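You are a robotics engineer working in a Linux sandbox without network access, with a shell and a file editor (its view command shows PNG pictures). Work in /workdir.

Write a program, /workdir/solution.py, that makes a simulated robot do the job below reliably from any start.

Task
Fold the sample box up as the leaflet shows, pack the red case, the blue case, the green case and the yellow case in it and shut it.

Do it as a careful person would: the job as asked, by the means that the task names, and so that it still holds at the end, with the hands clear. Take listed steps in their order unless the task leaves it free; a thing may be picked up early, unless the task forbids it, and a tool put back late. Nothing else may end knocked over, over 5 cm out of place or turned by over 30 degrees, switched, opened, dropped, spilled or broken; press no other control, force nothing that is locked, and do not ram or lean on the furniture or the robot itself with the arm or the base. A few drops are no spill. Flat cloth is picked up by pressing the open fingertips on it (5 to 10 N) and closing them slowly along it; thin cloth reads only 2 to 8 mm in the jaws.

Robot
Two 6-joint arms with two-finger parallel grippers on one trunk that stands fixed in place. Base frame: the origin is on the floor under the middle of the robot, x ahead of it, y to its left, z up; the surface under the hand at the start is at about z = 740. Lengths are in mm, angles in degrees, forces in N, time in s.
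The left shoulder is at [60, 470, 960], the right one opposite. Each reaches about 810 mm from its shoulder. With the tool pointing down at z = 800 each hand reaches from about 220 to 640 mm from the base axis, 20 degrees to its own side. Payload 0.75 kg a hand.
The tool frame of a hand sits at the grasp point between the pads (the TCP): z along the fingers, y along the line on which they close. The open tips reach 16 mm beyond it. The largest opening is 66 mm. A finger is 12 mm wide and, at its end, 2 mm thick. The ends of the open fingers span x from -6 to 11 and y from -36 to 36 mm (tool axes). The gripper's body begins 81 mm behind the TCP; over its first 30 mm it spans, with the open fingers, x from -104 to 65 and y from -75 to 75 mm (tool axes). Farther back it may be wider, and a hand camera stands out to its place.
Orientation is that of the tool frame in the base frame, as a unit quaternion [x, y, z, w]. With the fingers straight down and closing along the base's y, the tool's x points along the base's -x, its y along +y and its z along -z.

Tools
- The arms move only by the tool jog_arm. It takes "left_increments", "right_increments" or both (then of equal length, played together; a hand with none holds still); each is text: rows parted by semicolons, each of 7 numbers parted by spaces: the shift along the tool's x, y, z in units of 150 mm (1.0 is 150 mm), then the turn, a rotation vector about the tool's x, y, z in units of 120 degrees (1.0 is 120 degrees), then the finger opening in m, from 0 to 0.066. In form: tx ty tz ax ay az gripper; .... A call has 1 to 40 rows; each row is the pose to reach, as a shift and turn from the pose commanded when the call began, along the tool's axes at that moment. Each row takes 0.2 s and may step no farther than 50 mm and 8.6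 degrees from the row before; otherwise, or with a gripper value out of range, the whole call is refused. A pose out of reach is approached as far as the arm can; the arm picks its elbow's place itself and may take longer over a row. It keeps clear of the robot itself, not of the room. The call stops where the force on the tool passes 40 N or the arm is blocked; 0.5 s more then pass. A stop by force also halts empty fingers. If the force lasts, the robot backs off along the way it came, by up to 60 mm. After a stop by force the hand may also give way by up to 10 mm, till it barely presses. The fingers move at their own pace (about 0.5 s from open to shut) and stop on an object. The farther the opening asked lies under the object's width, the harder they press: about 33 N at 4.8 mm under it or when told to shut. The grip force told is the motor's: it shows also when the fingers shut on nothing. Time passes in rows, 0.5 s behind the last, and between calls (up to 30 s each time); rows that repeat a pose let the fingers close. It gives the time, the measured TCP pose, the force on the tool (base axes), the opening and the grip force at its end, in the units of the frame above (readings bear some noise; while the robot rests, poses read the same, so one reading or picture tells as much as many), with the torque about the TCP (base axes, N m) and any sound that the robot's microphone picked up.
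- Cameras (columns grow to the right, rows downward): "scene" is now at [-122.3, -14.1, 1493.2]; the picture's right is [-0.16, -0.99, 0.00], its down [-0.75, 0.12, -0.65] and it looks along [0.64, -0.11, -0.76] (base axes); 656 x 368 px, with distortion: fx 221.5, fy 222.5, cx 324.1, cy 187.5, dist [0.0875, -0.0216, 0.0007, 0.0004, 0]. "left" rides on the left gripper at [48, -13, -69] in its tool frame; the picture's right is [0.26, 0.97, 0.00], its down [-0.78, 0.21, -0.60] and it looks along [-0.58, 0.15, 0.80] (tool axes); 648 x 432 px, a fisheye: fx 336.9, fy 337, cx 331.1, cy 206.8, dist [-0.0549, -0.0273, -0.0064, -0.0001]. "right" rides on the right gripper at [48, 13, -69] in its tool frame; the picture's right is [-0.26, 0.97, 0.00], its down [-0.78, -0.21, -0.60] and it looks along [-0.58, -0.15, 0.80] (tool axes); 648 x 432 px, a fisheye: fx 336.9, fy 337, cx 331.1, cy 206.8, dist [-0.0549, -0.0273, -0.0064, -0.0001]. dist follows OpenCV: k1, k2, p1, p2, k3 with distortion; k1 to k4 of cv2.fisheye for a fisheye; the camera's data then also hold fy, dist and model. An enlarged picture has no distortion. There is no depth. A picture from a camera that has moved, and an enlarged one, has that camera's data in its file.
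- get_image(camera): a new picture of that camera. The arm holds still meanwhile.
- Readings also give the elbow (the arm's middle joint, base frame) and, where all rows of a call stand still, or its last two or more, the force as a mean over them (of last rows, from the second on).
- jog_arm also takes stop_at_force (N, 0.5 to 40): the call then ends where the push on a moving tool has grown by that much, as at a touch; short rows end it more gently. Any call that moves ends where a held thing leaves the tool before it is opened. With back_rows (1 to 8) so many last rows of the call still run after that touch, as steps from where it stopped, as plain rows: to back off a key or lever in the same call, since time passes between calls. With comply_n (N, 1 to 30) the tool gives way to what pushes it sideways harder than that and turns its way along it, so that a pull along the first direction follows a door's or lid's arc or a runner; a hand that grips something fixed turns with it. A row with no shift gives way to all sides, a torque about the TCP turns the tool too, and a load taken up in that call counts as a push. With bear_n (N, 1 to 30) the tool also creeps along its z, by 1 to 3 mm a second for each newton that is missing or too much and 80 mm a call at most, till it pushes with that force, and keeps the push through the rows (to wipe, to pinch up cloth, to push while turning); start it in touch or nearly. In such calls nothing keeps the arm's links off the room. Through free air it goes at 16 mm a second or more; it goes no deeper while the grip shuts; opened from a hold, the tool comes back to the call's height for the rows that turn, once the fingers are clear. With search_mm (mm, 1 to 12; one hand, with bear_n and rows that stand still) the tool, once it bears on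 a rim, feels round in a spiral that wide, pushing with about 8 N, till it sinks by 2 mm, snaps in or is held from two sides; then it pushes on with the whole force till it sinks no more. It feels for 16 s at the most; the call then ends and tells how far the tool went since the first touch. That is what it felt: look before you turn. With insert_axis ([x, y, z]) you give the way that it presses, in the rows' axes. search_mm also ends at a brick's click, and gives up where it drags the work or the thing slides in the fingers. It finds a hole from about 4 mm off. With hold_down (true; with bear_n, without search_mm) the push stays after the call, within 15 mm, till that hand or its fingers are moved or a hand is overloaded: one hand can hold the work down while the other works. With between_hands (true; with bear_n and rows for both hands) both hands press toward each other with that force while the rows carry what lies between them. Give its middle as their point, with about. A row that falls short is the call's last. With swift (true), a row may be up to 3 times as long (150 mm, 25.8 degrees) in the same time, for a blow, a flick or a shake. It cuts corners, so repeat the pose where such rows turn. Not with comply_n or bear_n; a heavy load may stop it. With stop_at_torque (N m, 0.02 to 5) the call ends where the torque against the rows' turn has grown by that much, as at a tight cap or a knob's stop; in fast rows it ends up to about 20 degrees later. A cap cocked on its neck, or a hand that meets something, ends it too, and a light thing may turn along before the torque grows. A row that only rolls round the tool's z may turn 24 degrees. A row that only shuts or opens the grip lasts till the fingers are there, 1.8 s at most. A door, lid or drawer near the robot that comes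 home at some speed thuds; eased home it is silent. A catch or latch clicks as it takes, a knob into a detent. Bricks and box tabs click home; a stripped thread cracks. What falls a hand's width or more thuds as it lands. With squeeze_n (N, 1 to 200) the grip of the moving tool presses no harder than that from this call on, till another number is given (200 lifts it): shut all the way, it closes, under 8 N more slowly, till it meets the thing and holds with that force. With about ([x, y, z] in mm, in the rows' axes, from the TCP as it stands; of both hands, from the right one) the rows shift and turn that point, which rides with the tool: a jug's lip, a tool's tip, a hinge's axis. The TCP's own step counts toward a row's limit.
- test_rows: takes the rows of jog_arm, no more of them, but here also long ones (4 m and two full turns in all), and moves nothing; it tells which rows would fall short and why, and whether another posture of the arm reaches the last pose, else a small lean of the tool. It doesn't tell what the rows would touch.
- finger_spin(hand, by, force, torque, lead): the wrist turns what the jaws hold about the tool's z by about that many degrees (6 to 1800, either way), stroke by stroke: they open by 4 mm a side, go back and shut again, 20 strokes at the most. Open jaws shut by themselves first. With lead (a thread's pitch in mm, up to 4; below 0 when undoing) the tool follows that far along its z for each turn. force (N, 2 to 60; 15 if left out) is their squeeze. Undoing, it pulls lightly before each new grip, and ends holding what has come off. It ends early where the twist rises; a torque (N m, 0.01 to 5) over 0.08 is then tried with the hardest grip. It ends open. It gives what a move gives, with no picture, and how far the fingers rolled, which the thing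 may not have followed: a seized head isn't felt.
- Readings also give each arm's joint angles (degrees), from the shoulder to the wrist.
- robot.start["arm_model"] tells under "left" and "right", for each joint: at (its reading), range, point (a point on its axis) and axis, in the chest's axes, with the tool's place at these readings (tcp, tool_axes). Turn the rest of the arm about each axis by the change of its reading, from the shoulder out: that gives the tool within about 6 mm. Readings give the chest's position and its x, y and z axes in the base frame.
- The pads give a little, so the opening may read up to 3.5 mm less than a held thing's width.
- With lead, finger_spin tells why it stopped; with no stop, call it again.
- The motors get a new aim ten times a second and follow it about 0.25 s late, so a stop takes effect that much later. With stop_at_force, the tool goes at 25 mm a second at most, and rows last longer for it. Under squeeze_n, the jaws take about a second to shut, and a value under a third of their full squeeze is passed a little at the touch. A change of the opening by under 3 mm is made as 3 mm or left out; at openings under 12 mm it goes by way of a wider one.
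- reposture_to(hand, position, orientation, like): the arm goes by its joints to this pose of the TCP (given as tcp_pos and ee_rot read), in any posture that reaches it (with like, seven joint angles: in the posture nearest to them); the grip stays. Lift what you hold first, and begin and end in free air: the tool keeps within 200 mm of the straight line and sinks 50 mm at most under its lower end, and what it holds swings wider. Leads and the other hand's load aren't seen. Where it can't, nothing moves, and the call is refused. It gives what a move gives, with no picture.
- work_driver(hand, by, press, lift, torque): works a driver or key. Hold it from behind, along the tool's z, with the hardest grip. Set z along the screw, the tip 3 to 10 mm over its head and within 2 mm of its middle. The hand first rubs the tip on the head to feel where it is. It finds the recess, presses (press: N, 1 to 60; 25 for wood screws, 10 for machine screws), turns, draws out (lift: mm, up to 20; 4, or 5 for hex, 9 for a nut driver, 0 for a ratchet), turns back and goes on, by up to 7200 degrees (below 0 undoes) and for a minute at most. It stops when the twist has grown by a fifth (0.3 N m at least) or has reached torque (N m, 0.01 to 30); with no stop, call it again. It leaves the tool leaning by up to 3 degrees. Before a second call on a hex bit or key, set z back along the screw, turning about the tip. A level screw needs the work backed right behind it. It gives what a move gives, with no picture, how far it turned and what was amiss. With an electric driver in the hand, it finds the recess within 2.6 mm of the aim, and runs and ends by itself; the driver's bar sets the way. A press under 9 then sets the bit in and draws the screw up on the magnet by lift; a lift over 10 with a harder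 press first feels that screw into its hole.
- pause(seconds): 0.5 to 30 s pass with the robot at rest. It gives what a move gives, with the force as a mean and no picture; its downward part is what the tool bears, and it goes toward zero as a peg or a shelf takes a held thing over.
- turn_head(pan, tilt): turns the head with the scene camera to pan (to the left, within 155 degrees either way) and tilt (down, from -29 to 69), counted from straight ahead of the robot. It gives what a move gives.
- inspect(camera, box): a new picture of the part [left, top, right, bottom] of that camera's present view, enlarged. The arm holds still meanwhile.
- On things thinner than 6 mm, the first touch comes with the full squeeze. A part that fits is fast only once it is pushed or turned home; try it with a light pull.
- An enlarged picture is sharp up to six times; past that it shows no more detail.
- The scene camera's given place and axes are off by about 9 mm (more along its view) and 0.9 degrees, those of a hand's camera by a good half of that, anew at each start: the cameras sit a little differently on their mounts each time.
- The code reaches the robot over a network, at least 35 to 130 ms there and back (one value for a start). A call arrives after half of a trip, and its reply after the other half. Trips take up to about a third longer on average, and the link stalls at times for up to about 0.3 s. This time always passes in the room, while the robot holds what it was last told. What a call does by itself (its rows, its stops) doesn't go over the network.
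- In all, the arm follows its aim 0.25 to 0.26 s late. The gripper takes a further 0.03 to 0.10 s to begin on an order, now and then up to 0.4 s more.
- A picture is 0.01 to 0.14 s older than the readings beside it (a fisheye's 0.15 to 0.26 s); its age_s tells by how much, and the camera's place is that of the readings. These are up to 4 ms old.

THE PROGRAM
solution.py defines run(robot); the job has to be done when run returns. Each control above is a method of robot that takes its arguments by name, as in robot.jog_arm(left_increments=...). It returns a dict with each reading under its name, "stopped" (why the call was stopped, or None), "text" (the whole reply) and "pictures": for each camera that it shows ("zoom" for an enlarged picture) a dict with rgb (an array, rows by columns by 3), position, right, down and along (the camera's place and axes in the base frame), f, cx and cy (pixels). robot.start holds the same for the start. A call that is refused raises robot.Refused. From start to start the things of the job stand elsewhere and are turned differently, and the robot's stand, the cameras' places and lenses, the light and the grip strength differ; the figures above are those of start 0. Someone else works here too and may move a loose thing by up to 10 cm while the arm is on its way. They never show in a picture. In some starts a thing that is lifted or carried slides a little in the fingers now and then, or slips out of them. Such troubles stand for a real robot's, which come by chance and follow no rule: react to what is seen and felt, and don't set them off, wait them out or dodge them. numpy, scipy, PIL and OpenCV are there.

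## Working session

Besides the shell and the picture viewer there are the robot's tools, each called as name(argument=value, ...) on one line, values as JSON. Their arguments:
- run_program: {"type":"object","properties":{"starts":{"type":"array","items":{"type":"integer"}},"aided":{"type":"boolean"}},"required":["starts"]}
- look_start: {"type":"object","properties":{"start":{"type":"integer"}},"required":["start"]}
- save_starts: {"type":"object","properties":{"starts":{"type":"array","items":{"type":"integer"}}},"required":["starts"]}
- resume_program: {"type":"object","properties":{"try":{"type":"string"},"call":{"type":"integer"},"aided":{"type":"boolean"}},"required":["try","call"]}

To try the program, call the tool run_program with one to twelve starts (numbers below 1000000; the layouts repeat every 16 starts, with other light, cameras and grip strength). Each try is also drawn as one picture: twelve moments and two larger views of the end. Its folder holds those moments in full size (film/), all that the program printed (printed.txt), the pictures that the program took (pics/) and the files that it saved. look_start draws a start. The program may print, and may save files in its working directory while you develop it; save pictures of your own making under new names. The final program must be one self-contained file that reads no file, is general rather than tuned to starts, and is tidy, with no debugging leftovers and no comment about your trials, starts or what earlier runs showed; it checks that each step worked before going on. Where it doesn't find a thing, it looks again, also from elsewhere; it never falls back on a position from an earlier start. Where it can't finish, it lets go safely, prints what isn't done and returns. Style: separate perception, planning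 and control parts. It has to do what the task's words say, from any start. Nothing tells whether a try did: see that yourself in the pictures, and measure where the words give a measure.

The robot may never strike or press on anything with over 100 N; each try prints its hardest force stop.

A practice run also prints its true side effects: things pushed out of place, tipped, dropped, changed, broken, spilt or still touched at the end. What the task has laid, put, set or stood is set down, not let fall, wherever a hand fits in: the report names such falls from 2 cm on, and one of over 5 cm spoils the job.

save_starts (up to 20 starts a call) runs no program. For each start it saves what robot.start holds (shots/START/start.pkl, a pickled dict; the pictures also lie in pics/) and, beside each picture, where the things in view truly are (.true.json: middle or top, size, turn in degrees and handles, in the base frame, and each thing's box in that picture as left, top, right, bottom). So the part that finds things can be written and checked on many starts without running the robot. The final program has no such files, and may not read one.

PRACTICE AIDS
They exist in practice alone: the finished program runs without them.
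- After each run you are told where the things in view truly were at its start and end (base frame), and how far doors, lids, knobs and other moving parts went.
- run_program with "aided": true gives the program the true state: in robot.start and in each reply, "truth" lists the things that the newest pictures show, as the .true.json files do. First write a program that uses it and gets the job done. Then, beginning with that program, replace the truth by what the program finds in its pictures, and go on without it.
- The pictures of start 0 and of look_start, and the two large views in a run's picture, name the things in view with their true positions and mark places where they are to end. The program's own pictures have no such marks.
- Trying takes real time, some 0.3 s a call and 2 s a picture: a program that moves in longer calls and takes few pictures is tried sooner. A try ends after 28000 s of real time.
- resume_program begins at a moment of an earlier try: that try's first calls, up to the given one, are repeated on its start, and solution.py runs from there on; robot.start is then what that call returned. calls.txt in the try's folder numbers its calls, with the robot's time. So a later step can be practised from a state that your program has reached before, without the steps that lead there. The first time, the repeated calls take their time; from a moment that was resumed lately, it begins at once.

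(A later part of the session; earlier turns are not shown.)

```bash
cd /workdir; cat src/vision.py
```

```text
from boxmodel import *

# ======================================================================================
# Perception
# ======================================================================================

PLATE_X, PLATE_Z = 174.0, 834.0         # front edge of the plate that the arms stand on


def camera_pose(picture):
    U, _, V = np.linalg.svd(np.stack([picture["right"], picture["down"], picture["along"]], 1))
    return pose(picture["position"], U @ V)


def tool_reading(reply, hand):
    return pose(reply[hand + "_tcp_pos"], Rotation.from_quat(reply[hand + "_ee_rot"]).as_matrix())


def project(picture, points):
    """Pixels of points that are given in the camera's frame."""
    x, y, z = points[..., 0], points[..., 1], points[..., 2]
    k = picture.get("dist")
    if picture.get("model") == "fisheye":
        r = np.hypot(x, y) + 1e-9
        angle = np.arctan2(r, z)
        t = np.minimum(angle, 1.3) ** 2
        scale = angle * (1 + t * (k[0] + t * (k[1] + t * (k[2] + t * k[3])))) / r
        a, b = x * scale, y * scale
    else:
        a, b = x / np.maximum(z, 1.0), y / np.maximum(z, 1.0)
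        if picture.get("model") == "radial":
            t = np.minimum(a * a + b * b, 3.2)
            g = 1 + t * (k[0] + t * (k[1] + t * k[4]))
            a, b = (a * g + 2 * k[2] * a * b + k[3] * (t + 2 * a * a),
                    b * g + k[2] * (t + 2 * b * b) + 2 * k[3] * a * b)
    return np.stack([a * picture["f"] + picture["cx"], b * picture.get("fy", picture["f"]) + picture["cy"]], -1)


def sample(image, pixels, order=1):
    return map_coordinates(image, [pixels[..., 1], pixels[..., 0]], order=order)


def brownness(rgb):
    f = cv2.GaussianBlur(rgb.astype("f4"), (0, 0), 0.7)
    return f[..., 0] - f[..., 2]


def block(x, y, z):
    return np.array([(a, b, c) for a in x for b in y for c in z], float)


FINGER_SECTIONS = ((16, (-1.6, 8.7), (0, 1.5)), (-10, (-10.5, 14.2), (2.3, 12)), (-36, (-19, 19.5), (4.6, 23)),
                   (-44, (-23, 25), (5.3, 25)), (-54, (-26, 29), (6, 26.5)), (-81, (-20, 22), (6.5, 27)))


def finger_solids(opening):
    """Convex pieces of both fingers, as corner points in the tool frame."""
    solids = []
    for s in (1, -1):
        rings = [block(x, s * (opening / 2 + vec(*y)), (z,)) for z, x, y in FINGER_SECTIONS]
        solids += [np.vstack(pair) for pair in zip(rings, rings[1:])]
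    return solids


def hand_body_solids(hand):
    return [block((-32, 36), (-75, 75), (-81, -114)), block((40, 70), (-SIDE[hand] * 3, -SIDE[hand] * 30), (-68, -100)),
            block((-104, -30), (-26, 26), (-88, -150)), block((-32, 32), (-32, 32), (-114, -225))]


def arm_solids(hand, tool, opening):
    """Convex pieces of a whole arm in the base frame."""
    frames = joint_frames(hand, joints_for(hand, tool))
    solids = [apply(tool, solid) for solid in finger_solids(opening) + hand_body_solids(hand)]
    solids.append(apply(frames[2], block((-40, 330), (-48, 48), (-36, 36))))
    solids.append(apply(frames[1], block((-36, 85), (-55, 55), (-40, 335))))
    return solids


def blot_out(mask, picture, solid):
    """Clear the pixels that a convex solid (camera frame) covers."""
    i, j = np.triu_indices(len(solid), 1)
    f = np.linspace(0, 1, 7)[:, None, None]
    points = (solid[i] * (1 - f) + solid[j] * f).reshape(-1, 3)
    points = points[points[:, 2] > 4]
    if len(points) > 2:
        pixels = np.clip(project(picture, points), -4000, 4000).astype(np.int32)
        cv2.fillConvexPoly(mask, cv2.convexHull(pixels), 0)


def clear_view(picture, camera, solids, margin):
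    """1 where the picture shows the room and not the robot."""
    height, width = picture["rgb"].shape[:2]
    mask = np.ones((height, width), np.uint8)
    if picture.get("model") == "fisheye":
        rows, columns = np.mgrid[:height, :width]
        mask[np.hypot(columns - picture["cx"], rows - picture["cy"]) > 0.93 * picture["f"]] = 0
    plate = [block((-200, PLATE_X), (y, y + 150), (PLATE_Z - 62, PLATE_Z)) for y in range(-600, 600, 150)]
    for solid in solids + plate:
        solid = apply(inverse(camera), solid)
        if np.linalg.norm(solid, axis=1).max() > 55:          # not the camera's own housing
            blot_out(mask, picture, solid)
    return cv2.erode(mask, np.ones((2 * margin + 1,) * 2, np.uint8), borderValue=0)


def falling_edges(image, clear, pixels, normals, reach, level):
    """Offsets along the normals to where the image falls most sharply nearby, and where that was found."""
    steps = np.arange(-reach - 2, reach + 2.1, 0.5)
    line = pixels[:, None] + normals[:, None] * steps[None, :, None]
    values, seen = sample(image, line), sample(clear, line, 0) > 0
    fall = (values[:, :-4] - values[:, 4:]) * (seen[:, :-4] & seen[:, 4:])
    a, b, c = fall[:, :-2], fall[:, 1:-1], fall[:, 2:]
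    peak = (b >= a) & (b > c) & (b > level / 2) & seen[:, :-6] & seen[:, 6:]
    score = peak * np.minimum(b, level) * np.exp(-0.5 * (steps[3:-3] / reach) ** 2)
    i, j = np.arange(len(pixels)), score.argmax(1)
    a, b, c = a[i, j], b[i, j], c[i, j]
    return steps[3:-3][j] + 0.5 * np.clip(0.5 * (a - c) / (a - 2 * b + c - 1e-9), -1, 1), score.max(1) > 0


def finger_outline(opening):
    """Points on the edges of the fingers that a hand's own camera sees against the room, and their directions."""
    points, along = [], []
    for s in (1, -1):
        y = s * opening / 2
        edges = [((8.7, y + s * 0.46, 16), (0.208, s * 0.414, -1), s, np.linspace(2, 30, 15))]
        if opening > 15:
            edges += [((8.7, y, 16), (-1, 0, 0), -s, np.linspace(2.5, 8, 5)),
                      ((-1.6, y, 16), (-0.331, s * 0.088, -1), -s, np.linspace(3, 30, 12))]
        for start, direction, sense, lengths in edges:
            points += [vec(*start) + vec(*direction) * d for d in lengths]
            along += [vec(*direction) * sense] * len(lengths)
    return np.array(points), np.array(along)


def first_hits(poses, eye, rays):
    """For rays from the eye (box frame): how many ray lengths away the nearest panel is, and its number."""
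    nearest, which = np.full(len(rays), np.inf), np.full(len(rays), -1)
    for number, (name, (_, _, _, outline)) in enumerate(PANELS.items()):
        T = inverse(poses[name])
        o, d = apply(T, eye), rays @ T[:3, :3].T
        for z in (0.0, CARD):
            t = (z - o[2]) / np.where(np.abs(d[:, 2]) < 1e-9, 1e-9, d[:, 2])
            at = o[:2] + t[:, None] * d[:, :2]
            hit = (t > 0) & (t < nearest) & inside_polygon(outline, at)
            if name == "floor":
                hit &= ~((np.abs(np.abs(at[:, 0]) - 51) < 18) & (np.abs(at[:, 1] + 69.75) < 2.25))
            nearest[hit], which[hit] = t[hit], number
    return nearest, which


class Estimate:
    """What is known of the arms' and cameras' errors and of the box, as a mean and a covariance."""

    ARM = {"left": slice(0, 9), "right": slice(15, 24)}
    MOUNT = {"left": slice(9, 15), "right": slice(24, 30), "scene": slice(30, 36)}
    PLAY = slice(36, 42)        # the error of the hand in the picture at hand that the model leaves
    BOX = slice(42, 45)
    ANGLES = slice(45, 45 + len(HINGES))

    def __init__(self, start):
        arm = [1, 1.2, 1.5, 2.5, 2, 2, 4, 4, 4, 4, 4, 4, 0.4, 0.4, 0.4]
        spread = vec(*arm, *arm, 7, 7, 9, 0.7, 0.7, 0.7, *[1] * 6, 1, 1, 1, *[0.05] * len(HINGES))
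        self.x, self.cov = np.zeros(len(spread)), np.diag(spread ** 2)
        self.lift = dict.fromkeys(SIDE, 0.0)        # how much higher than seen the fingers are, by touch
        self.mount = {h: inverse(tool_reading(start, h)) @ camera_pose(start["pictures"][h]) for h in SIDE}

    @property
    def box(self):
        return on_table(*self.x[self.BOX])

    @property
    def angles(self):
        return dict(zip(HINGES, self.x[self.ANGLES]))

    def tool(self, hand, read):
        return pose(self.lift[hand] * UP) @ true_tool(hand, read, self.x[self.ARM[hand]])

    def joints(self, hand, tool):
        return joints_to_read(hand, pose(-self.lift[hand] * UP) @ tool, self.x[self.ARM[hand]])

    def reset(self, part, mean, spread):
        self.x[part] = mean
        self.cov[part, :] = self.cov[:, part] = 0
        self.cov[part, part] = np.diag(np.asarray(spread, float) ** 2)

    def box_may_have_moved(self, mm, degrees):
        self.cov[self.BOX, self.BOX] += np.diag(vec(mm, mm, degrees) ** 2)

    def expect(self, hinge, angle, spread):
        i = self.ANGLES.start + HINGES.index(hinge)
        self.reset(slice(i, i + 1), angle, [spread])

    def camera(self, name, picture, x=None):
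        """The true pose of the camera that took a picture."""
        x = self.x if x is None else x
        if name == "scene":
            return camera_pose(picture) @ nudge(x[self.MOUNT[name]])
        tool = true_tool(name, camera_pose(picture) @ inverse(self.mount[name]), x[self.ARM[name]])
        return tool @ nudge(x[self.PLAY]) @ self.camera_in_tool(name, x)

    def camera_in_tool(self, hand, x):
        return nudge(x[self.MOUNT[hand]]) @ self.mount[hand]

    def refine(self, measure, free, reaches):
        """Fit the state to edges. measure(x, reach) searches for them and gives a function of the state
        for their misses in pixels, and their weights. Returns the last misses."""
        prior, information = self.x.copy(), np.linalg.inv(self.cov)
        x, gained, misses = self.x.copy(), 0, np.zeros(0)
        for reach in reaches:
            miss, weight = measure(x, reach)
            if len(weight) < 8:
                return np.zeros(0)
            misses = miss(x)
            J = np.zeros((len(misses), len(x)))
            for i in free:
                step = np.zeros(len(x))
                step[i] = 0.01
                J[:, i] = (miss(x + step) - misses) / 0.01
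            scale, dx = max(reach / 5, 0.6), np.zeros(len(x))
            for widen in (3, 2, 1.4, 1, 1):
                w = weight / scale ** 2 / (1 + ((misses + J @ dx) / (scale * widen)) ** 2) ** 2
                gained = J.T @ (J * w[:, None])
                dx = -np.linalg.solve(information + gained, J.T @ (w * misses) + information @ (x - prior))
            x, misses = x + dx, misses + J @ dx
        self.x, self.cov = x, np.linalg.inv(information + gained)
        return misses

    def see_fingers(self, hand, picture, opening):
        """Find the camera's place on the hand from its fingertips, seen against the card."""
        image = brownness(picture["rgb"])
        clear = np.ones(image.shape, np.uint8)
        points, along = finger_outline(opening)

        def pixels(x, at):
            return project(picture, apply(inverse(self.camera_in_tool(hand, x)), at))

        def measure(x, reach):
            p = pixels(x, points)
            n = unit(pixels(x, points + 0.3 * along) - p)[:, ::-1] * (-1, 1)
            offset, found = falling_edges(image, clear, p, n, reach, np.percentile(image, 85) / 2.5)
            target, n, at = (p + n * offset[:, None])[found], n[found], points[found]
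            return lambda y: ((pixels(y, at) - target) * n).sum(1), np.full(len(at), 0.3)

        part = self.MOUNT[hand]
        return self.refine(measure, range(part.start, part.stop), (40, 30, 20, 12, 6, 3, 3))

    def see_box(self, name, picture, solids, reaches):
        """Update from the outline of the box in a picture; solids are the robot's parts that may hide it."""
        self.reset(self.PLAY, 0, (0.7, 0.7, 0.5, 0.15, 0.15, 0.15))
        image = brownness(picture["rgb"])
        clear = clear_view(picture, self.camera(name, picture), solids, 4 + reaches[0] // 4)
        level = max(np.percentile(image[clear > 0], 95) / 2.5, 10) if clear.any() else 10
        folded = {}

        def view(x):
            key = x[self.ANGLES].tobytes()
            if key not in folded:
                folded[key] = panel_poses(dict(zip(HINGES, x[self.ANGLES])))
            return inverse(self.camera(name, picture, x)) @ on_table(*x[self.BOX]), folded[key]

        def measure(x, reach):
            to_camera, poses = view(x)
            eye = inverse(to_camera)[:3, 3]
            faces = np.array([CARD * (apply(inverse(poses[p]), eye)[2] > CARD / 2) for p in PANELS])
            keep = ~RIM_IS_CREASE
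            panel = RIM_PANEL[keep]
            flat = np.c_[RIM_AT[keep], faces[panel]]
            out = np.c_[RIM_NORMAL[keep], np.zeros(len(flat))]
            at, beside, ahead = (fold_points(poses, panel, flat + d) for d in (0, out, np.cross(UP, out)))
            inner = fold_points(poses, panel, flat - 0.3 * out)
            outer = fold_points(poses, panel, flat + 1.5 * out)
            behind, what = first_hits(poses, eye, outer - eye)
            shown = (first_hits(poses, eye, inner - eye)[0] > 0.999) & ((what < 0) | (what == panel))
            p, p_out, p_ahead = (project(picture, apply(to_camera, a)) for a in (at, beside, ahead))
            n = unit(p_ahead - p)[:, ::-1] * (1, -1)
            across = ((p_out - p) * n).sum(1)
            n *= np.sign(across)[:, None]
            shown &= (apply(to_camera, at)[:, 2] > 20) & (np.abs(across) > 0.2) & (sample(clear, p, 0) > 0)
            panel, flat, p, n, edge = panel[shown], flat[shown], p[shown], n[shown], RIM_EDGE[keep][shown]
            self.expected = len(p)
            if not len(p):
                return None, ()
            offset, found = falling_edges(image, clear, p, n, reach, level)
            panel, flat, target, n, edge = (a[found] for a in (panel, flat, p + n * offset[:, None], n, edge))
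            self.matched = (p, target)

            def miss(y):
                T, P = view(y)
                return ((project(picture, apply(T, fold_points(P, panel, flat))) - target) * n).sum(1)
            return miss, 1 / np.maximum(np.bincount(edge)[edge] / 1.5, 3) if len(edge) else ()

        parts = [self.MOUNT[name], self.BOX] + ([self.ARM[name], self.PLAY] if name in SIDE else [])
        free = [i for part in parts for i in range(part.start, part.stop)]
        free += [i for i in range(self.ANGLES.start, self.ANGLES.stop) if self.cov[i, i] > 0.01]
        misses = self.refine(measure, free, reaches)
        return np.sum(np.abs(misses) < 1.2), self.expected


def table_view(picture, camera, xs, ys, z):
    """The pixels at which the picture shows a grid of points at one height."""
    X, Y = np.meshgrid(xs, ys, indexing="ij")
    return project(picture, apply(inverse(camera), np.stack([X, Y, np.full_like(X, z)], -1))).astype("f4")


def find_blank(picture, camera, solids):
    """The place and turn of the flat blank in a picture of the table, and how well it matches (0 to 1)."""
    cell, half = 4.0, 85
    xs, ys = np.arange(-240, 1100, cell), np.arange(-760, 760, cell)
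    pixels = table_view(picture, camera, xs, ys, TABLE_Z + CARD)
    rgb = cv2.remap(picture["rgb"], pixels, None, cv2.INTER_LINEAR).astype("f4")
    seen = cv2.remap(clear_view(picture, camera, solids, 2), pixels, None, cv2.INTER_NEAREST) > 0
    r, g, b = rgb[..., 0], rgb[..., 1], rgb[..., 2]
    card = (r > 55) & (r - b > 0.24 * r) & (g > 0.62 * r) & (g < 0.92 * r) & (b > 0.3 * r)
    evidence = (np.where(card, 1, -1) * seen).astype("f4")
    best = (-np.inf,)
    for yaw in np.arange(-180, 180, 3.0):
        shape = np.zeros((2 * half + 1,) * 2, np.uint8)
        for _, _, _, outline in PANELS.values():
            corners = outline @ rz(yaw)[:2, :2].T / cell + half
            cv2.fillPoly(shape, [np.round(corners[:, ::-1] * 16).astype(np.int32)], 1, shift=4)
        template = 2 * shape.astype("f4") - cv2.dilate(shape, np.ones((9, 9), np.uint8))
        scores = cv2.matchTemplate(evidence, template, cv2.TM_CCORR)
        i, j = np.unravel_index(scores.argmax(), scores.shape)
        if scores[i, j] > best[0]:
            best = (scores[i, j], xs[i + half], ys[j + half], yaw, scores[i, j] / np.abs(template).sum())
    return vec(*best[1:4]), best[4]


CARD_COLOUR = vec(200, 166, 120)
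COLOURED_DEPTH = 7.0        # a case's coloured lid reaches this far down
CASE_HUES = {                # hues, and the least saturation at each
    "red": ((-16, 14), (0.36, 0.42)), "blue": ((195, 240), (0.3, 0.3)), "green": ((105, 165), (0.26, 0.26)),
    "yellow": ((37, 52, 68), (0.65, 0.26, 0.26))}
MAP_CELL = 4.0
MAP_X, MAP_Y = np.arange(160, 900, MAP_CELL), np.arange(-660, 660, MAP_CELL)


def colour_gains(picture, camera, box):
    """The factors for a camera's channels that give the flat blank its standard hue."""
    points = [(u, v, CARD) for u in range(-80, 81, 8) for v in range(-60, 250, 8)]
    pixels = project(picture, apply(inverse(camera) @ box, points))
    rgb = np.stack([sample(picture["rgb"][..., k], pixels, 0) for k in range(3)], 1).astype(float)
    rgb = rgb[(rgb[:, 0] - rgb[:, 2] > 0.2 * rgb[:, 0]) & (rgb[:, 0] > 0.7 * np.percentile(rgb[:, 0], 90))]
    gains = CARD_COLOUR / np.median(rgb, 0)
    return gains / gains.mean()


def colour_mask(rgb, colour):
    hue, saturation, value = cv2.split(cv2.cvtColor(cv2.GaussianBlur(rgb.astype("f4"), (0, 0), 0.8), cv2.COLOR_RGB2HSV))
    return (saturation > np.interp(wrap(hue - 120) + 120, *CASE_HUES[colour], left=1, right=1)) & (value > 55)


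def find_case(picture, camera, gains, colour, clear, near=None):
    """The pose of a case (its origin under its middle) that best explains a patch of its colour, or None."""
    mask = (colour_mask(picture["rgb"] * gains, colour) & (clear > 0)).astype("f4")
    xs, ys = (MAP_X, MAP_Y) if near is None else (np.arange(-140, 140, 2.0) + at for at in near[:2])
    cell = xs[1] - xs[0]
    pixels = table_view(picture, camera, xs, ys, TABLE_Z + CASE_HEIGHT - 2)
    top = cv2.remap(mask, pixels, None, cv2.INTER_LINEAR)
    inner, outer = (cv2.boxFilter(top, -1, (int(mm / cell) | 1,) * 2) * mm ** 2 for mm in (50, 100))
    scores = (inner - 2 * (outer - inner)) / CASE_WIDTH ** 2
    i, j = np.unravel_index(scores.argmax(), scores.shape)
    if scores[i, j] < 0.2:
        return None
    xs, ys = (np.arange(-44, 44, 0.5) + at for at in (xs[i], ys[j]))
    top = cv2.remap(mask, table_view(picture, camera, xs, ys, TABLE_Z + CASE_HEIGHT), None, cv2.INTER_LINEAR)
    count, labels, stats, _ = cv2.connectedComponentsWithStats((top > 0.5).astype(np.uint8))
    patches = [k for k in range(1, count) if stats[k, 4] > 0.15 * stats[1:, 4].max()]
    rows, columns = np.nonzero(np.isin(labels, patches))
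    hull = cv2.convexHull(np.c_[xs[rows], ys[columns]].astype("f4"))[:, 0]
    skirt = COLOURED_DEPTH * (camera[:2, 3] - hull.mean(0)) / (camera[2, 3] - TABLE_Z - CASE_HEIGHT)
    best = None
    for yaw in np.arange(0, 90, 1.0):
        axes = rz(yaw)[:2, :2]
        low, high = (hull @ axes).min(0) - np.minimum(skirt @ axes, 0), (hull @ axes).max(0) - np.maximum(skirt @ axes, 0)
        if best is None or np.sum(high - low) < best[0].sum():
            best = (high - low, axes @ (low + high) / 2, yaw)
    size, middle, yaw = best
    return on_table(*middle, yaw) if np.abs(size - CASE_WIDTH).max() < 11 else None


def find_obstacles(picture, camera, clear, known):
    """For each cell of the map, the distance to the nearest thing that stands on the table, apart from
    the known ones, which are given as convex solids."""
    clear = clear.copy()
    for solid in known:
        blot_out(clear, picture, apply(inverse(camera), solid))
    clear = cv2.erode(clear, np.ones((7, 7), np.uint8))
    pixels = table_view(picture, camera, MAP_X, MAP_Y, TABLE_Z)
    light = cv2.remap(picture["rgb"].max(2) * clear, pixels, None, cv2.INTER_NEAREST)
    things = (light > 1.9 * np.percentile(light[light > 0], 35)).astype(np.uint8)
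    things = cv2.morphologyEx(things, cv2.MORPH_OPEN, np.ones((3, 3), np.uint8))
    things = cv2.morphologyEx(things, cv2.MORPH_CLOSE, np.ones((9, 9), np.uint8))
    return MAP_CELL * (cv2.distanceTransform(1 - things, cv2.DIST_L2, 5) - cv2.distanceTransform(things, cv2.DIST_L2, 5))
```

```bash
cd /workdir; cat src/control.py src/work.py dev/harness.py
```

```text
from vision import *

# ======================================================================================
# Control
# ======================================================================================

HAND_DOWN = np.diag([-1.0, 1.0, -1.0])
PRESSED_IN = 0.6                # how much lower a fingertip reads when it presses hard


class Stopped(Failed):
    """The robot ended a move by itself."""


def tip_at(point, R, part=(0, 0, 0)):
    """The tool's pose with the middle of the tips (or a part beside it, in tool axes) at a point."""
    return pose(point, R) @ pose(-TIP - vec(*part))


def raised(T, mm):
    return pose((0, 0, mm)) @ T


def raised_to(T, height):
    return raised(T, max(0.0, height - apply(T, TIP)[2]))


class Hand:
    """One arm: what it was told, what it reads, and how its joints trail their command."""

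    def __init__(self, name, start, estimate):
        self.name, self.estimate = name, estimate
        self.command = self.goal = None
        self.synced = False                 # whether the command is known exactly
        self.grip = WIDE_OPEN
        self.trim = np.zeros((2, 6))        # learnt lag of each joint, turning down and up
        self.sense = np.zeros(6)            # which way each joint last turned
        self.force = np.zeros(3)
        self.touches = 0
        self.take(start)

    def take(self, reply):
        self.read = tool_reading(reply, self.name)
        self.width = reply[self.name + "_grip_width"]
        self.felt = vec(*reply[self.name + "_contact_force"])

    @property
    def tool(self):
        return self.estimate.tool(self.name, self.read)

    @property
    def tip(self):
        return apply(self.tool, TIP)

    def commands(self, steps):
        """The poses to command so that the tool goes through these (pose, force) steps, in spite of
        its sag and of the dead band of its joints."""
        q_now = joints_for(self.name, self.read if self.force @ self.force < 1 else self.read_goal)
        commands, self.turned = [], np.zeros(6, bool)
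        for tool, force in steps:
            q = self.estimate.joints(self.name, tool)
            frames = joint_frames(self.name, q)
            sag, band = sag_and_friction(frames)
            push = JOINT_GIVE * joint_torques(frames, apply(tool, TIP), force)
            bearing_down = (np.abs(push) > 0.3) & (force @ force > 50)
            moves = np.abs(q - q_now) > np.where(bearing_down, 0.6, 0.05)
            self.sense = np.where(moves, np.sign(q - q_now), np.where(bearing_down, np.sign(push), self.sense))
            self.turned |= moves
            q_now = np.where(moves, q, q_now)
            lag = self.sense * band * np.where(bearing_down, 0.5, 1) + np.where(self.sense > 0, self.trim[1], self.trim[0])
            commands.append(tool_at(self.name, q - sag + lag + push))
        self.read_goal = tool_at(self.name, q)
        return commands

    def slacken(self):
        """After a stop the arm is told to stay where it is."""
        q = joints_for(self.name, self.read)
        self.command = tool_at(self.name, q - sag_and_friction(joint_frames(self.name, q))[0])
        self.goal, self.force, self.synced = self.tool, np.zeros(3), False

    def feel_table(self):
        """While the tip presses on flat card: learn by how much its height is off."""
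        miss = self.tip[2] - apply(self.goal, TIP)[2] + PRESSED_IN
        if abs(miss) < (2.5 if self.touches else 7):
            self.touches += 1
            self.estimate.lift[self.name] -= miss * max(1 / self.touches, 0.4)

    def learn(self):
        """After a free move: take part of what each joint fell short into its lag."""
        short = self.estimate.joints(self.name, self.goal) - joints_for(self.name, self.read)
        for j in np.flatnonzero(self.turned & (np.abs(short) < 1.5)):
            row = int(self.sense[j] > 0)
            gain = 0.6 if short[j] * self.sense[j] > 0 else 0.3
            self.trim[row, j] = np.clip(self.trim[row, j] + gain * short[j], -0.6, 0.6)


class Way:
    """A waypoint: the tool's pose, the opening (None: as before), the force to push with at the tip, the pace
    in mm a row, the rows to rest there, and whether the opening is asked for at once instead of bit by bit."""

    def __init__(self, tool, grip=None, force=(0, 0, 0), pace=20.0, rest=0, snap=False):
        self.tool, self.grip, self.force, self.pace, self.rest, self.snap = tool, grip, vec(*force), pace, rest, snap

    def seen_from(self, T):
        return Way(T @ self.tool, self.grip, T[:3, :3] @ self.force, self.pace, self.rest, self.snap)


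class Motion:
    """Moves one or both hands through waypoints given as true poses."""

    def __init__(self, robot, estimate):
        self.robot = robot
        self.hands = {name: Hand(name, robot.start, estimate) for name in SIDE}
        self.clicks = 0

    def take(self, reply):
        for hand in self.hands.values():
            hand.take(reply)
        self.reply = reply
        self.clicks += (reply.get("heard") or "").count("click")
        return reply

    def pause(self, seconds):
        self.take(self.robot.pause(seconds=seconds))

    def command(self, name, tool):
        """Command a pose outright."""
        self.take(self.robot.reposture_to(hand=name, position=tool[:3, 3].tolist(),
                                          orientation=Rotation.from_matrix(tool[:3, :3]).as_quat().tolist()))
        self.hands[name].command, self.hands[name].synced = tool, True

    def reposture(self, name, tool):
        self.command(name, tool)
        self.hands[name].goal, self.hands[name].force = self.hands[name].tool, np.zeros(3)

    def steps(self, paths):
        """Cut waypoints, played together, into rows of (pose, force, opening) for each hand."""
        last = {n: Way(self.hands[n].goal, self.hands[n].grip, self.hands[n].force) for n in paths}
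        rows = {n: [] for n in paths}
        for ways in zip(*paths.values()):
            count = 1
            for name, way in zip(paths, ways):
                mm, degrees = gap_between(last[name].tool, way.tool)
                count = max(count, int(np.ceil(max(mm / way.pace, degrees / min(6.0, way.pace * 0.6)))))
            rest = max(way.rest for way in ways)
            for name, way in zip(paths, ways):
                a = last[name]
                grip = a.grip if way.grip is None else way.grip
                for k in range(1, count + rest + 1):
                    f = min(k / count, 1.0)
                    tool = blend(a.tool @ pose(TIP), way.tool @ pose(TIP), f) @ pose(-TIP)
                    rows[name].append((tool, a.force + f * (way.force - a.force), a.grip + max(f, way.snap) * (grip - a.grip)))
                last[name] = Way(way.tool, grip, way.force)
        return rows

    def run(self, paths, free=False, carrying=False, **options):
        """paths: for each hand that moves, its waypoints. free: nothing is touched at their end."""
        rows = self.steps(paths)
        poses, grips = {}, {}
        for name, steps in rows.items():
            hand = self.hands[name]
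            poses[name] = hand.commands([step[:2] for step in steps])
            grips[name] = [step[2] for step in steps]
            hand.goal, hand.force = steps[-1][:2]
        self.play(poses, grips, options, carrying)
        if free:
            for name in paths:
                self.hands[name].learn()

    def play(self, poses, grips, options, carrying=False):
        """Send commanded poses, with rows put in where a step would be too long. Card that slips from
        between the fingers ends a call and slackens both arms; the rest is then sent again."""
        todo = [{name: (poses[name][k], grips[name][k]) for name in poses} for k in range(len(next(iter(poses.values()))))]
        while todo:
            rows, last = [], {name: self.hands[name].command for name in poses}
            for step in todo:
                gaps = np.array([gap_between(last[name], step[name][0]) for name in poses])
                count = int(np.ceil(max((gaps / (45.0, 8.0)).max(), 1e-6)))
                rows += [{name: (blend(last[name], step[name][0], i / count), step[name][1]) for name in poses}
                         for i in range(1, count + 1)]
                last = {name: step[name][0] for name in poses}
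            batch, texts = rows[:40], {}
            for name in poses:
                hand = self.hands[name]
                numbers = [np.r_[nudge_of(inverse(hand.command) @ row[name][0]) / ([150] * 3 + [120] * 3),
                                 np.clip(row[name][1], 0, WIDE_OPEN) / 1000] for row in batch]
                texts[name + "_increments"] = ";".join(" ".join("%.6f" % v for v in row) for row in numbers)
                hand.command, hand.grip = batch[-1][name]
            stopped = self.take(self.robot.jog_arm(**texts, **options))["stopped"]
            if "out of reach" in self.reply["text"]:
                stopped = "a pose was out of reach"
                print([l for l in self.reply["text"].split("\n") if "out of reach" in l])
            todo = rows[40:]
            if stopped:
                if carrying or "left the tool" not in stopped:
                    for hand in self.hands.values():
                        hand.slacken()
                    raise Stopped(stopped)
                print("   (", stopped, ")")
                done = re.search(r"row (\d+)", stopped)
                done = int(done.group(1)) if done else len(batch)
                for name in sorted(SIDE, key=lambda n: n in poses):
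                    self.command(name, rows[done - 1][name][0] if name in poses else self.hands[name].command)
                todo = rows[done:]

    def move(self, name, *ways, free=False, **options):
        self.run({name: list(ways)}, free, **options)

    def settle(self, name, tolerance=1.0, tries=4, **options):
        """Close in on the goal in free air."""
        hand = self.hands[name]
        for _ in range(tries):
            if np.linalg.norm(hand.tip - apply(hand.goal, TIP)) < tolerance:
                break
            self.move(name, Way(hand.goal), free=True, **options)
from control import *


def pointing(direction, chisel):
    """The tool's axes with the fingers along direction and its x as near to chisel as may be."""
    z = unit(direction)
    x = unit(vec(*chisel) - z * (z @ vec(*chisel)))
    return np.stack([x, np.cross(z, x), z], 1)


def leaning(azimuth, lean, roll=0.0):
    """The tool's axes with the fingers down, leant by lean so that they point toward azimuth; at roll 0
    the camera is on the side that they point away from."""
    return rz(azimuth) @ ry(-lean) @ rz(roll) @ HAND_DOWN


def bearing(hand, point):
    return heading(vec(*point) - shoulder(hand))


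def park_pose(hand):
    return pose((300, 430 * SIDE[hand], 990), leaning(-30 * SIDE[hand], 0))
import sys, os, pickle, time, builtins, traceback
sys.path.insert(0,'/workdir/src')
from skills import *
np.set_printoptions(precision=1, suppress=True, linewidth=170)
OUT=open('out.txt','w')
def log(*a): builtins._print(*[round(float(v),2) if isinstance(v,(float,np.floating)) else v for v in a],file=OUT,flush=True)
if not hasattr(builtins,'_print'): builtins._print=builtins.print
builtins.print=log
TRUE={'front wall':'front','wall top':'top','inner wall':'inner','back wall':'back','lid':'lid','lid flap':'flap'}
for w,t in (('left','-'),('right','+')):
    TRUE.update({w+' side':'side'+t,w+' front ear':'front ear'+t,w+' back ear':'back ear'+t,w+' lid wing':'wing'+t})
class Proxy:
    def __init__(s,robot,n=0): s.r=robot; s.n=n; s.start=robot.start; s.Refused=robot.Refused; s.truth={}; s.fresh={}; s.note(robot.start); s.hist=[]
    def note(s,r):
        s.fresh={}
        for t in r.get('truth',[]): s.truth[t['name']]=t; s.fresh[t['name']]=t
    def __getattr__(s,k):
        f=getattr(s.r,k)
        def g(**kw):
            s.n+=1; r=f(**kw); s.note(r); return r
        return g
    def angles(s): return {TRUE[n[11:]]:round(t['now'],1) for n,t in s.fresh.items() if n[11:] in TRUE and n.startswith('sample box')}
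    def box(s):
        t=s.fresh.get('sample box'); return t and (t['centre'],t['yaw'],t['tilt'])
def checkpoint(c,name):
    r=c.robot; c.robot=c.motion.robot=None
    pickle.dump((c,r.n),open(f'cp_{name}.pkl','wb')); c.robot=c.motion.robot=r
    log('CHECKPOINT',name,'call',r.n)
def restore(robot,path):
    c,n=pickle.load(open('/workdir/runs/'+path,'rb')); c.robot=c.motion.robot=Proxy(robot,n); CELL.append(c)
    c.estimate.__dict__.setdefault('lift',dict.fromkeys(SIDE,0.0))
    for h in c.hands.values(): h.__dict__.setdefault('touches',0)
    return c
CELL=[]
SHOTS=[]
def shot(c,label='',cam='scene',pts=None):
    if cam=='scene': pic=c.zoom(c.corners() if pts is None else pts,8)
    else: pic=c.picture(cam)
    im=cv2.resize((255*(pic['rgb']/255)**.75).astype('u1'),(520,320),interpolation=cv2.INTER_AREA).copy(); cv2.putText(im,label,(5,18),0,.55,(255,255,0),2); SHOTS.append(im)
    S=SHOTS[-9:]; S=S+[im*0]*(-len(S)%3)
    cv2.imwrite('sheet.png',np.vstack([np.hstack(S[i:i+3]) for i in range(0,len(S),3)])[...,::-1])
def state(c,h,label=''):
    H=c.hands[h]; B=inverse(c.estimate.box)
    log(label,h,'tip',apply(B,H.tip),'goal',apply(B@H.goal,TIP),'F',B[:3,:3]@H.felt,'w',H.width,{k:v for k,v in c.robot.angles().items() if abs(v)>.25},c.robot.box())
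def guarded(f):
    def run(robot):
        try: f(robot)
        except Exception: log(traceback.format_exc())
        if CELL: checkpoint(CELL[-1],'end')
    return run
def sync(c,label='',show=False):
    """box pose from the scene camera, hinge angles from the truth"""
    est=c.estimate
    pic=c.zoom(c.corners(),10)
    for n,t in c.robot.truth.items():
        if n[11:] in TRUE and n.startswith('sample box'): est.expect(TRUE[n[11:]],t['now'],0.05)
    est.box_may_have_moved(8,3)
    r=est.see_box('scene',pic,c.solids(),(24,16,10,6,4,3,3))
    print('sync',label,int(r[0]),r[1],est.x[est.BOX],c.robot.box(),' '.join('%s:%d'%(k.replace('front ear','fe').replace('back ear','be'),round(v)) for k,v in est.angles.items() if abs(v)>1.6))
    if show: keep(pic,label)
    return est.box
def keep(pic,label):
    im=cv2.resize((255*(pic['rgb']/255)**.75).astype('u1'),(520,320),interpolation=cv2.INTER_AREA).copy(); cv2.putText(im,label,(5,18),0,.55,(255,255,0),2); SHOTS.append(im)
    S=SHOTS[-9:]; S=S+[im*0]*(-len(S)%3)
    cv2.imwrite('sheet.png',np.vstack([np.hstack(S[i:i+3]) for i in range(0,len(S),3)])[...,::-1])
def cheat(c):
    b=c.robot.truth['sample box']; c.estimate.reset(c.estimate.BOX,(b['centre'][0]+4,b['centre'][1]+1,b['yaw']),(3,3,1))
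SERVO=[]
_take=Motion.take
def take(self,reply):
    _take(self,reply)
    for n,h in self.hands.items():
        if h.command is not None and not reply.get('stopped'): SERVO.append((n,h.command.copy(),h.read.copy(),h.felt.copy(),vec(*reply[n+'_moment']),vec(*reply[n+'_joint angles'])))
    return reply
WATCH=[]
def peek(c,names):
    c.zoom(c.corners(names),2); A=c.robot.angles()
    return {n:A.get(n) for n in names} if len(names)<2 else [A.get(n) for n in names]+[c.robot.box() and c.robot.box()[0][:2]]
def note(c,stroke,run):
    H=c.hands[stroke.hand]; C=inverse(c.estimate.box@stroke.frame)
    print('  ',stroke.hand[0],run,'tip',apply(C,H.tip),'off',apply(C,H.tip)-apply(C@H.goal,TIP),'F',C[:3,:3]@H.felt,'w',H.width,c.motion.reply[stroke.hand+'_grasp_force'],c.motion.reply.get('heard') or '',peek(c,WATCH) if WATCH else '')
DATA=[]
GROUPS=(['side+','front ear+','back ear+','front','top','inner'],['side-','front ear-','back ear-','back'],['lid','wing+','wing-','flap'])
def true_angles(c): return {TRUE[n[11:]]:t['now'] for n,t in c.robot.truth.items() if n[11:] in TRUE and n.startswith('sample box')}
def record(c,cam,pic,hinges,hand):
    est=c.estimate
    DATA.append(dict(cam=cam,n=c.robot.n,pic={k:v for k,v in pic.items() if k!='rgb'},hinges=hinges,hand=hand,x=est.x.copy(),cov=est.cov.copy(),solids=c.solids(),
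        angles=true_angles(c),box=c.robot.truth['sample box'],cases=dict(c.room.cases),tools={h.name:(h.read,h.width) for h in c.hands.values()}))
    pickle.dump((DATA,est.mount,c.gains),open('data.pkl','wb'))
def short(A): return ' '.join('%s:%d'%(k.replace('front ear','fe').replace('back ear','be'),round(v)) for k,v in A.items() if abs(v)>1.6)
def observe(c,*hinges,hand=None):
    est=c.estimate
    if hinges:
        for names in GROUPS: c.zoom(c.corners(names),2)
    pic=c.zoom(np.vstack([c.corners(),apply(est.box,rim_points(true_angles(c)))]),14); record(c,'scene',pic,hinges,hand)
    for n,a in true_angles(c).items(): est.expect(n,a,0.05)
    b=c.robot.truth['sample box']; t=vec(*b['centre'][:2],b['yaw'])
    if not hasattr(c,'bias'): c.bias=est.x[est.BOX]-t
    est.reset(est.BOX,t+c.bias,(4,4,1.5))
    r=est.see_box('scene',pic,c.solids(),(6,4,3,3))
    old=getattr(c,'said',{}); ch={k:v for k,v in est.angles.items() if abs(v-old.get(k,0))>2.5 or k in hinges}
    if hinges or not hand: print('sync',est.x[est.BOX].round(),'tilt',b['tilt'],short(ch)); c.said={**old,**ch}
    if hand: record(c,hand,c.picture(hand),hinges,hand)
    if all(gap_between(h.goal,park_pose(h.name))[0]<5 for h in c.hands.values()): c.look_at_table()
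def dev(c):
    c.__class__=Job; Job.note=note; Job.observe=observe
    return c
def watch(*n): WATCH[:]=n
def go(c,first=None,last=None):
    names=[n for n,_ in c.steps()]
    for name,step in c.steps()[names.index(first) if first else 0:names.index(last)+1 if last else None]:
        print('==',name,'t',c.motion.reply['time_s']); step(); checkpoint(c,name.replace(' ','_'))
def again(c,task):
    """the worker and holder of a task that the hands are at"""
    def near(strokes,way): return min(strokes,key=lambda s:sum(gap_between(c.estimate.box@way(s).tool,c.hands[s.hand].goal)))
    h=near(task.holders,lambda s:s.runs['press'][-1])
    return min((s for s in task.workers if s.hand!=h.hand),key=lambda s:min(sum(gap_between(c.estimate.box@w.tool,c.hands[s.hand].goal)) for r in s.runs.values() for w in r)),h
def each(c,w,run,**o):
    for k in range(len(w.runs[run])): c.do(w,run,part=slice(k,k+1),**o)
def restore_any(robot,name):
    import glob
    best=[]
    start=os.getcwd(); 
    for k,p in enumerate(sorted(glob.glob(f'/workdir/runs/*/cp_{name}.pkl'),reverse=True)[:14]):
        try: c,n=pickle.load(open(p,'rb'))
        except Exception: continue
        r=c.motion.reply
        best.append((0.01*k+abs(r['time_s']-robot.start['time_s'])+sum(np.abs(np.array(r[h+'_tcp_pos'])-robot.start[h+'_tcp_pos']).sum() for h in SIDE),p[14:]))
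    best.sort(); log('restored',best[:2]); return restore(robot,best[0][1])
```

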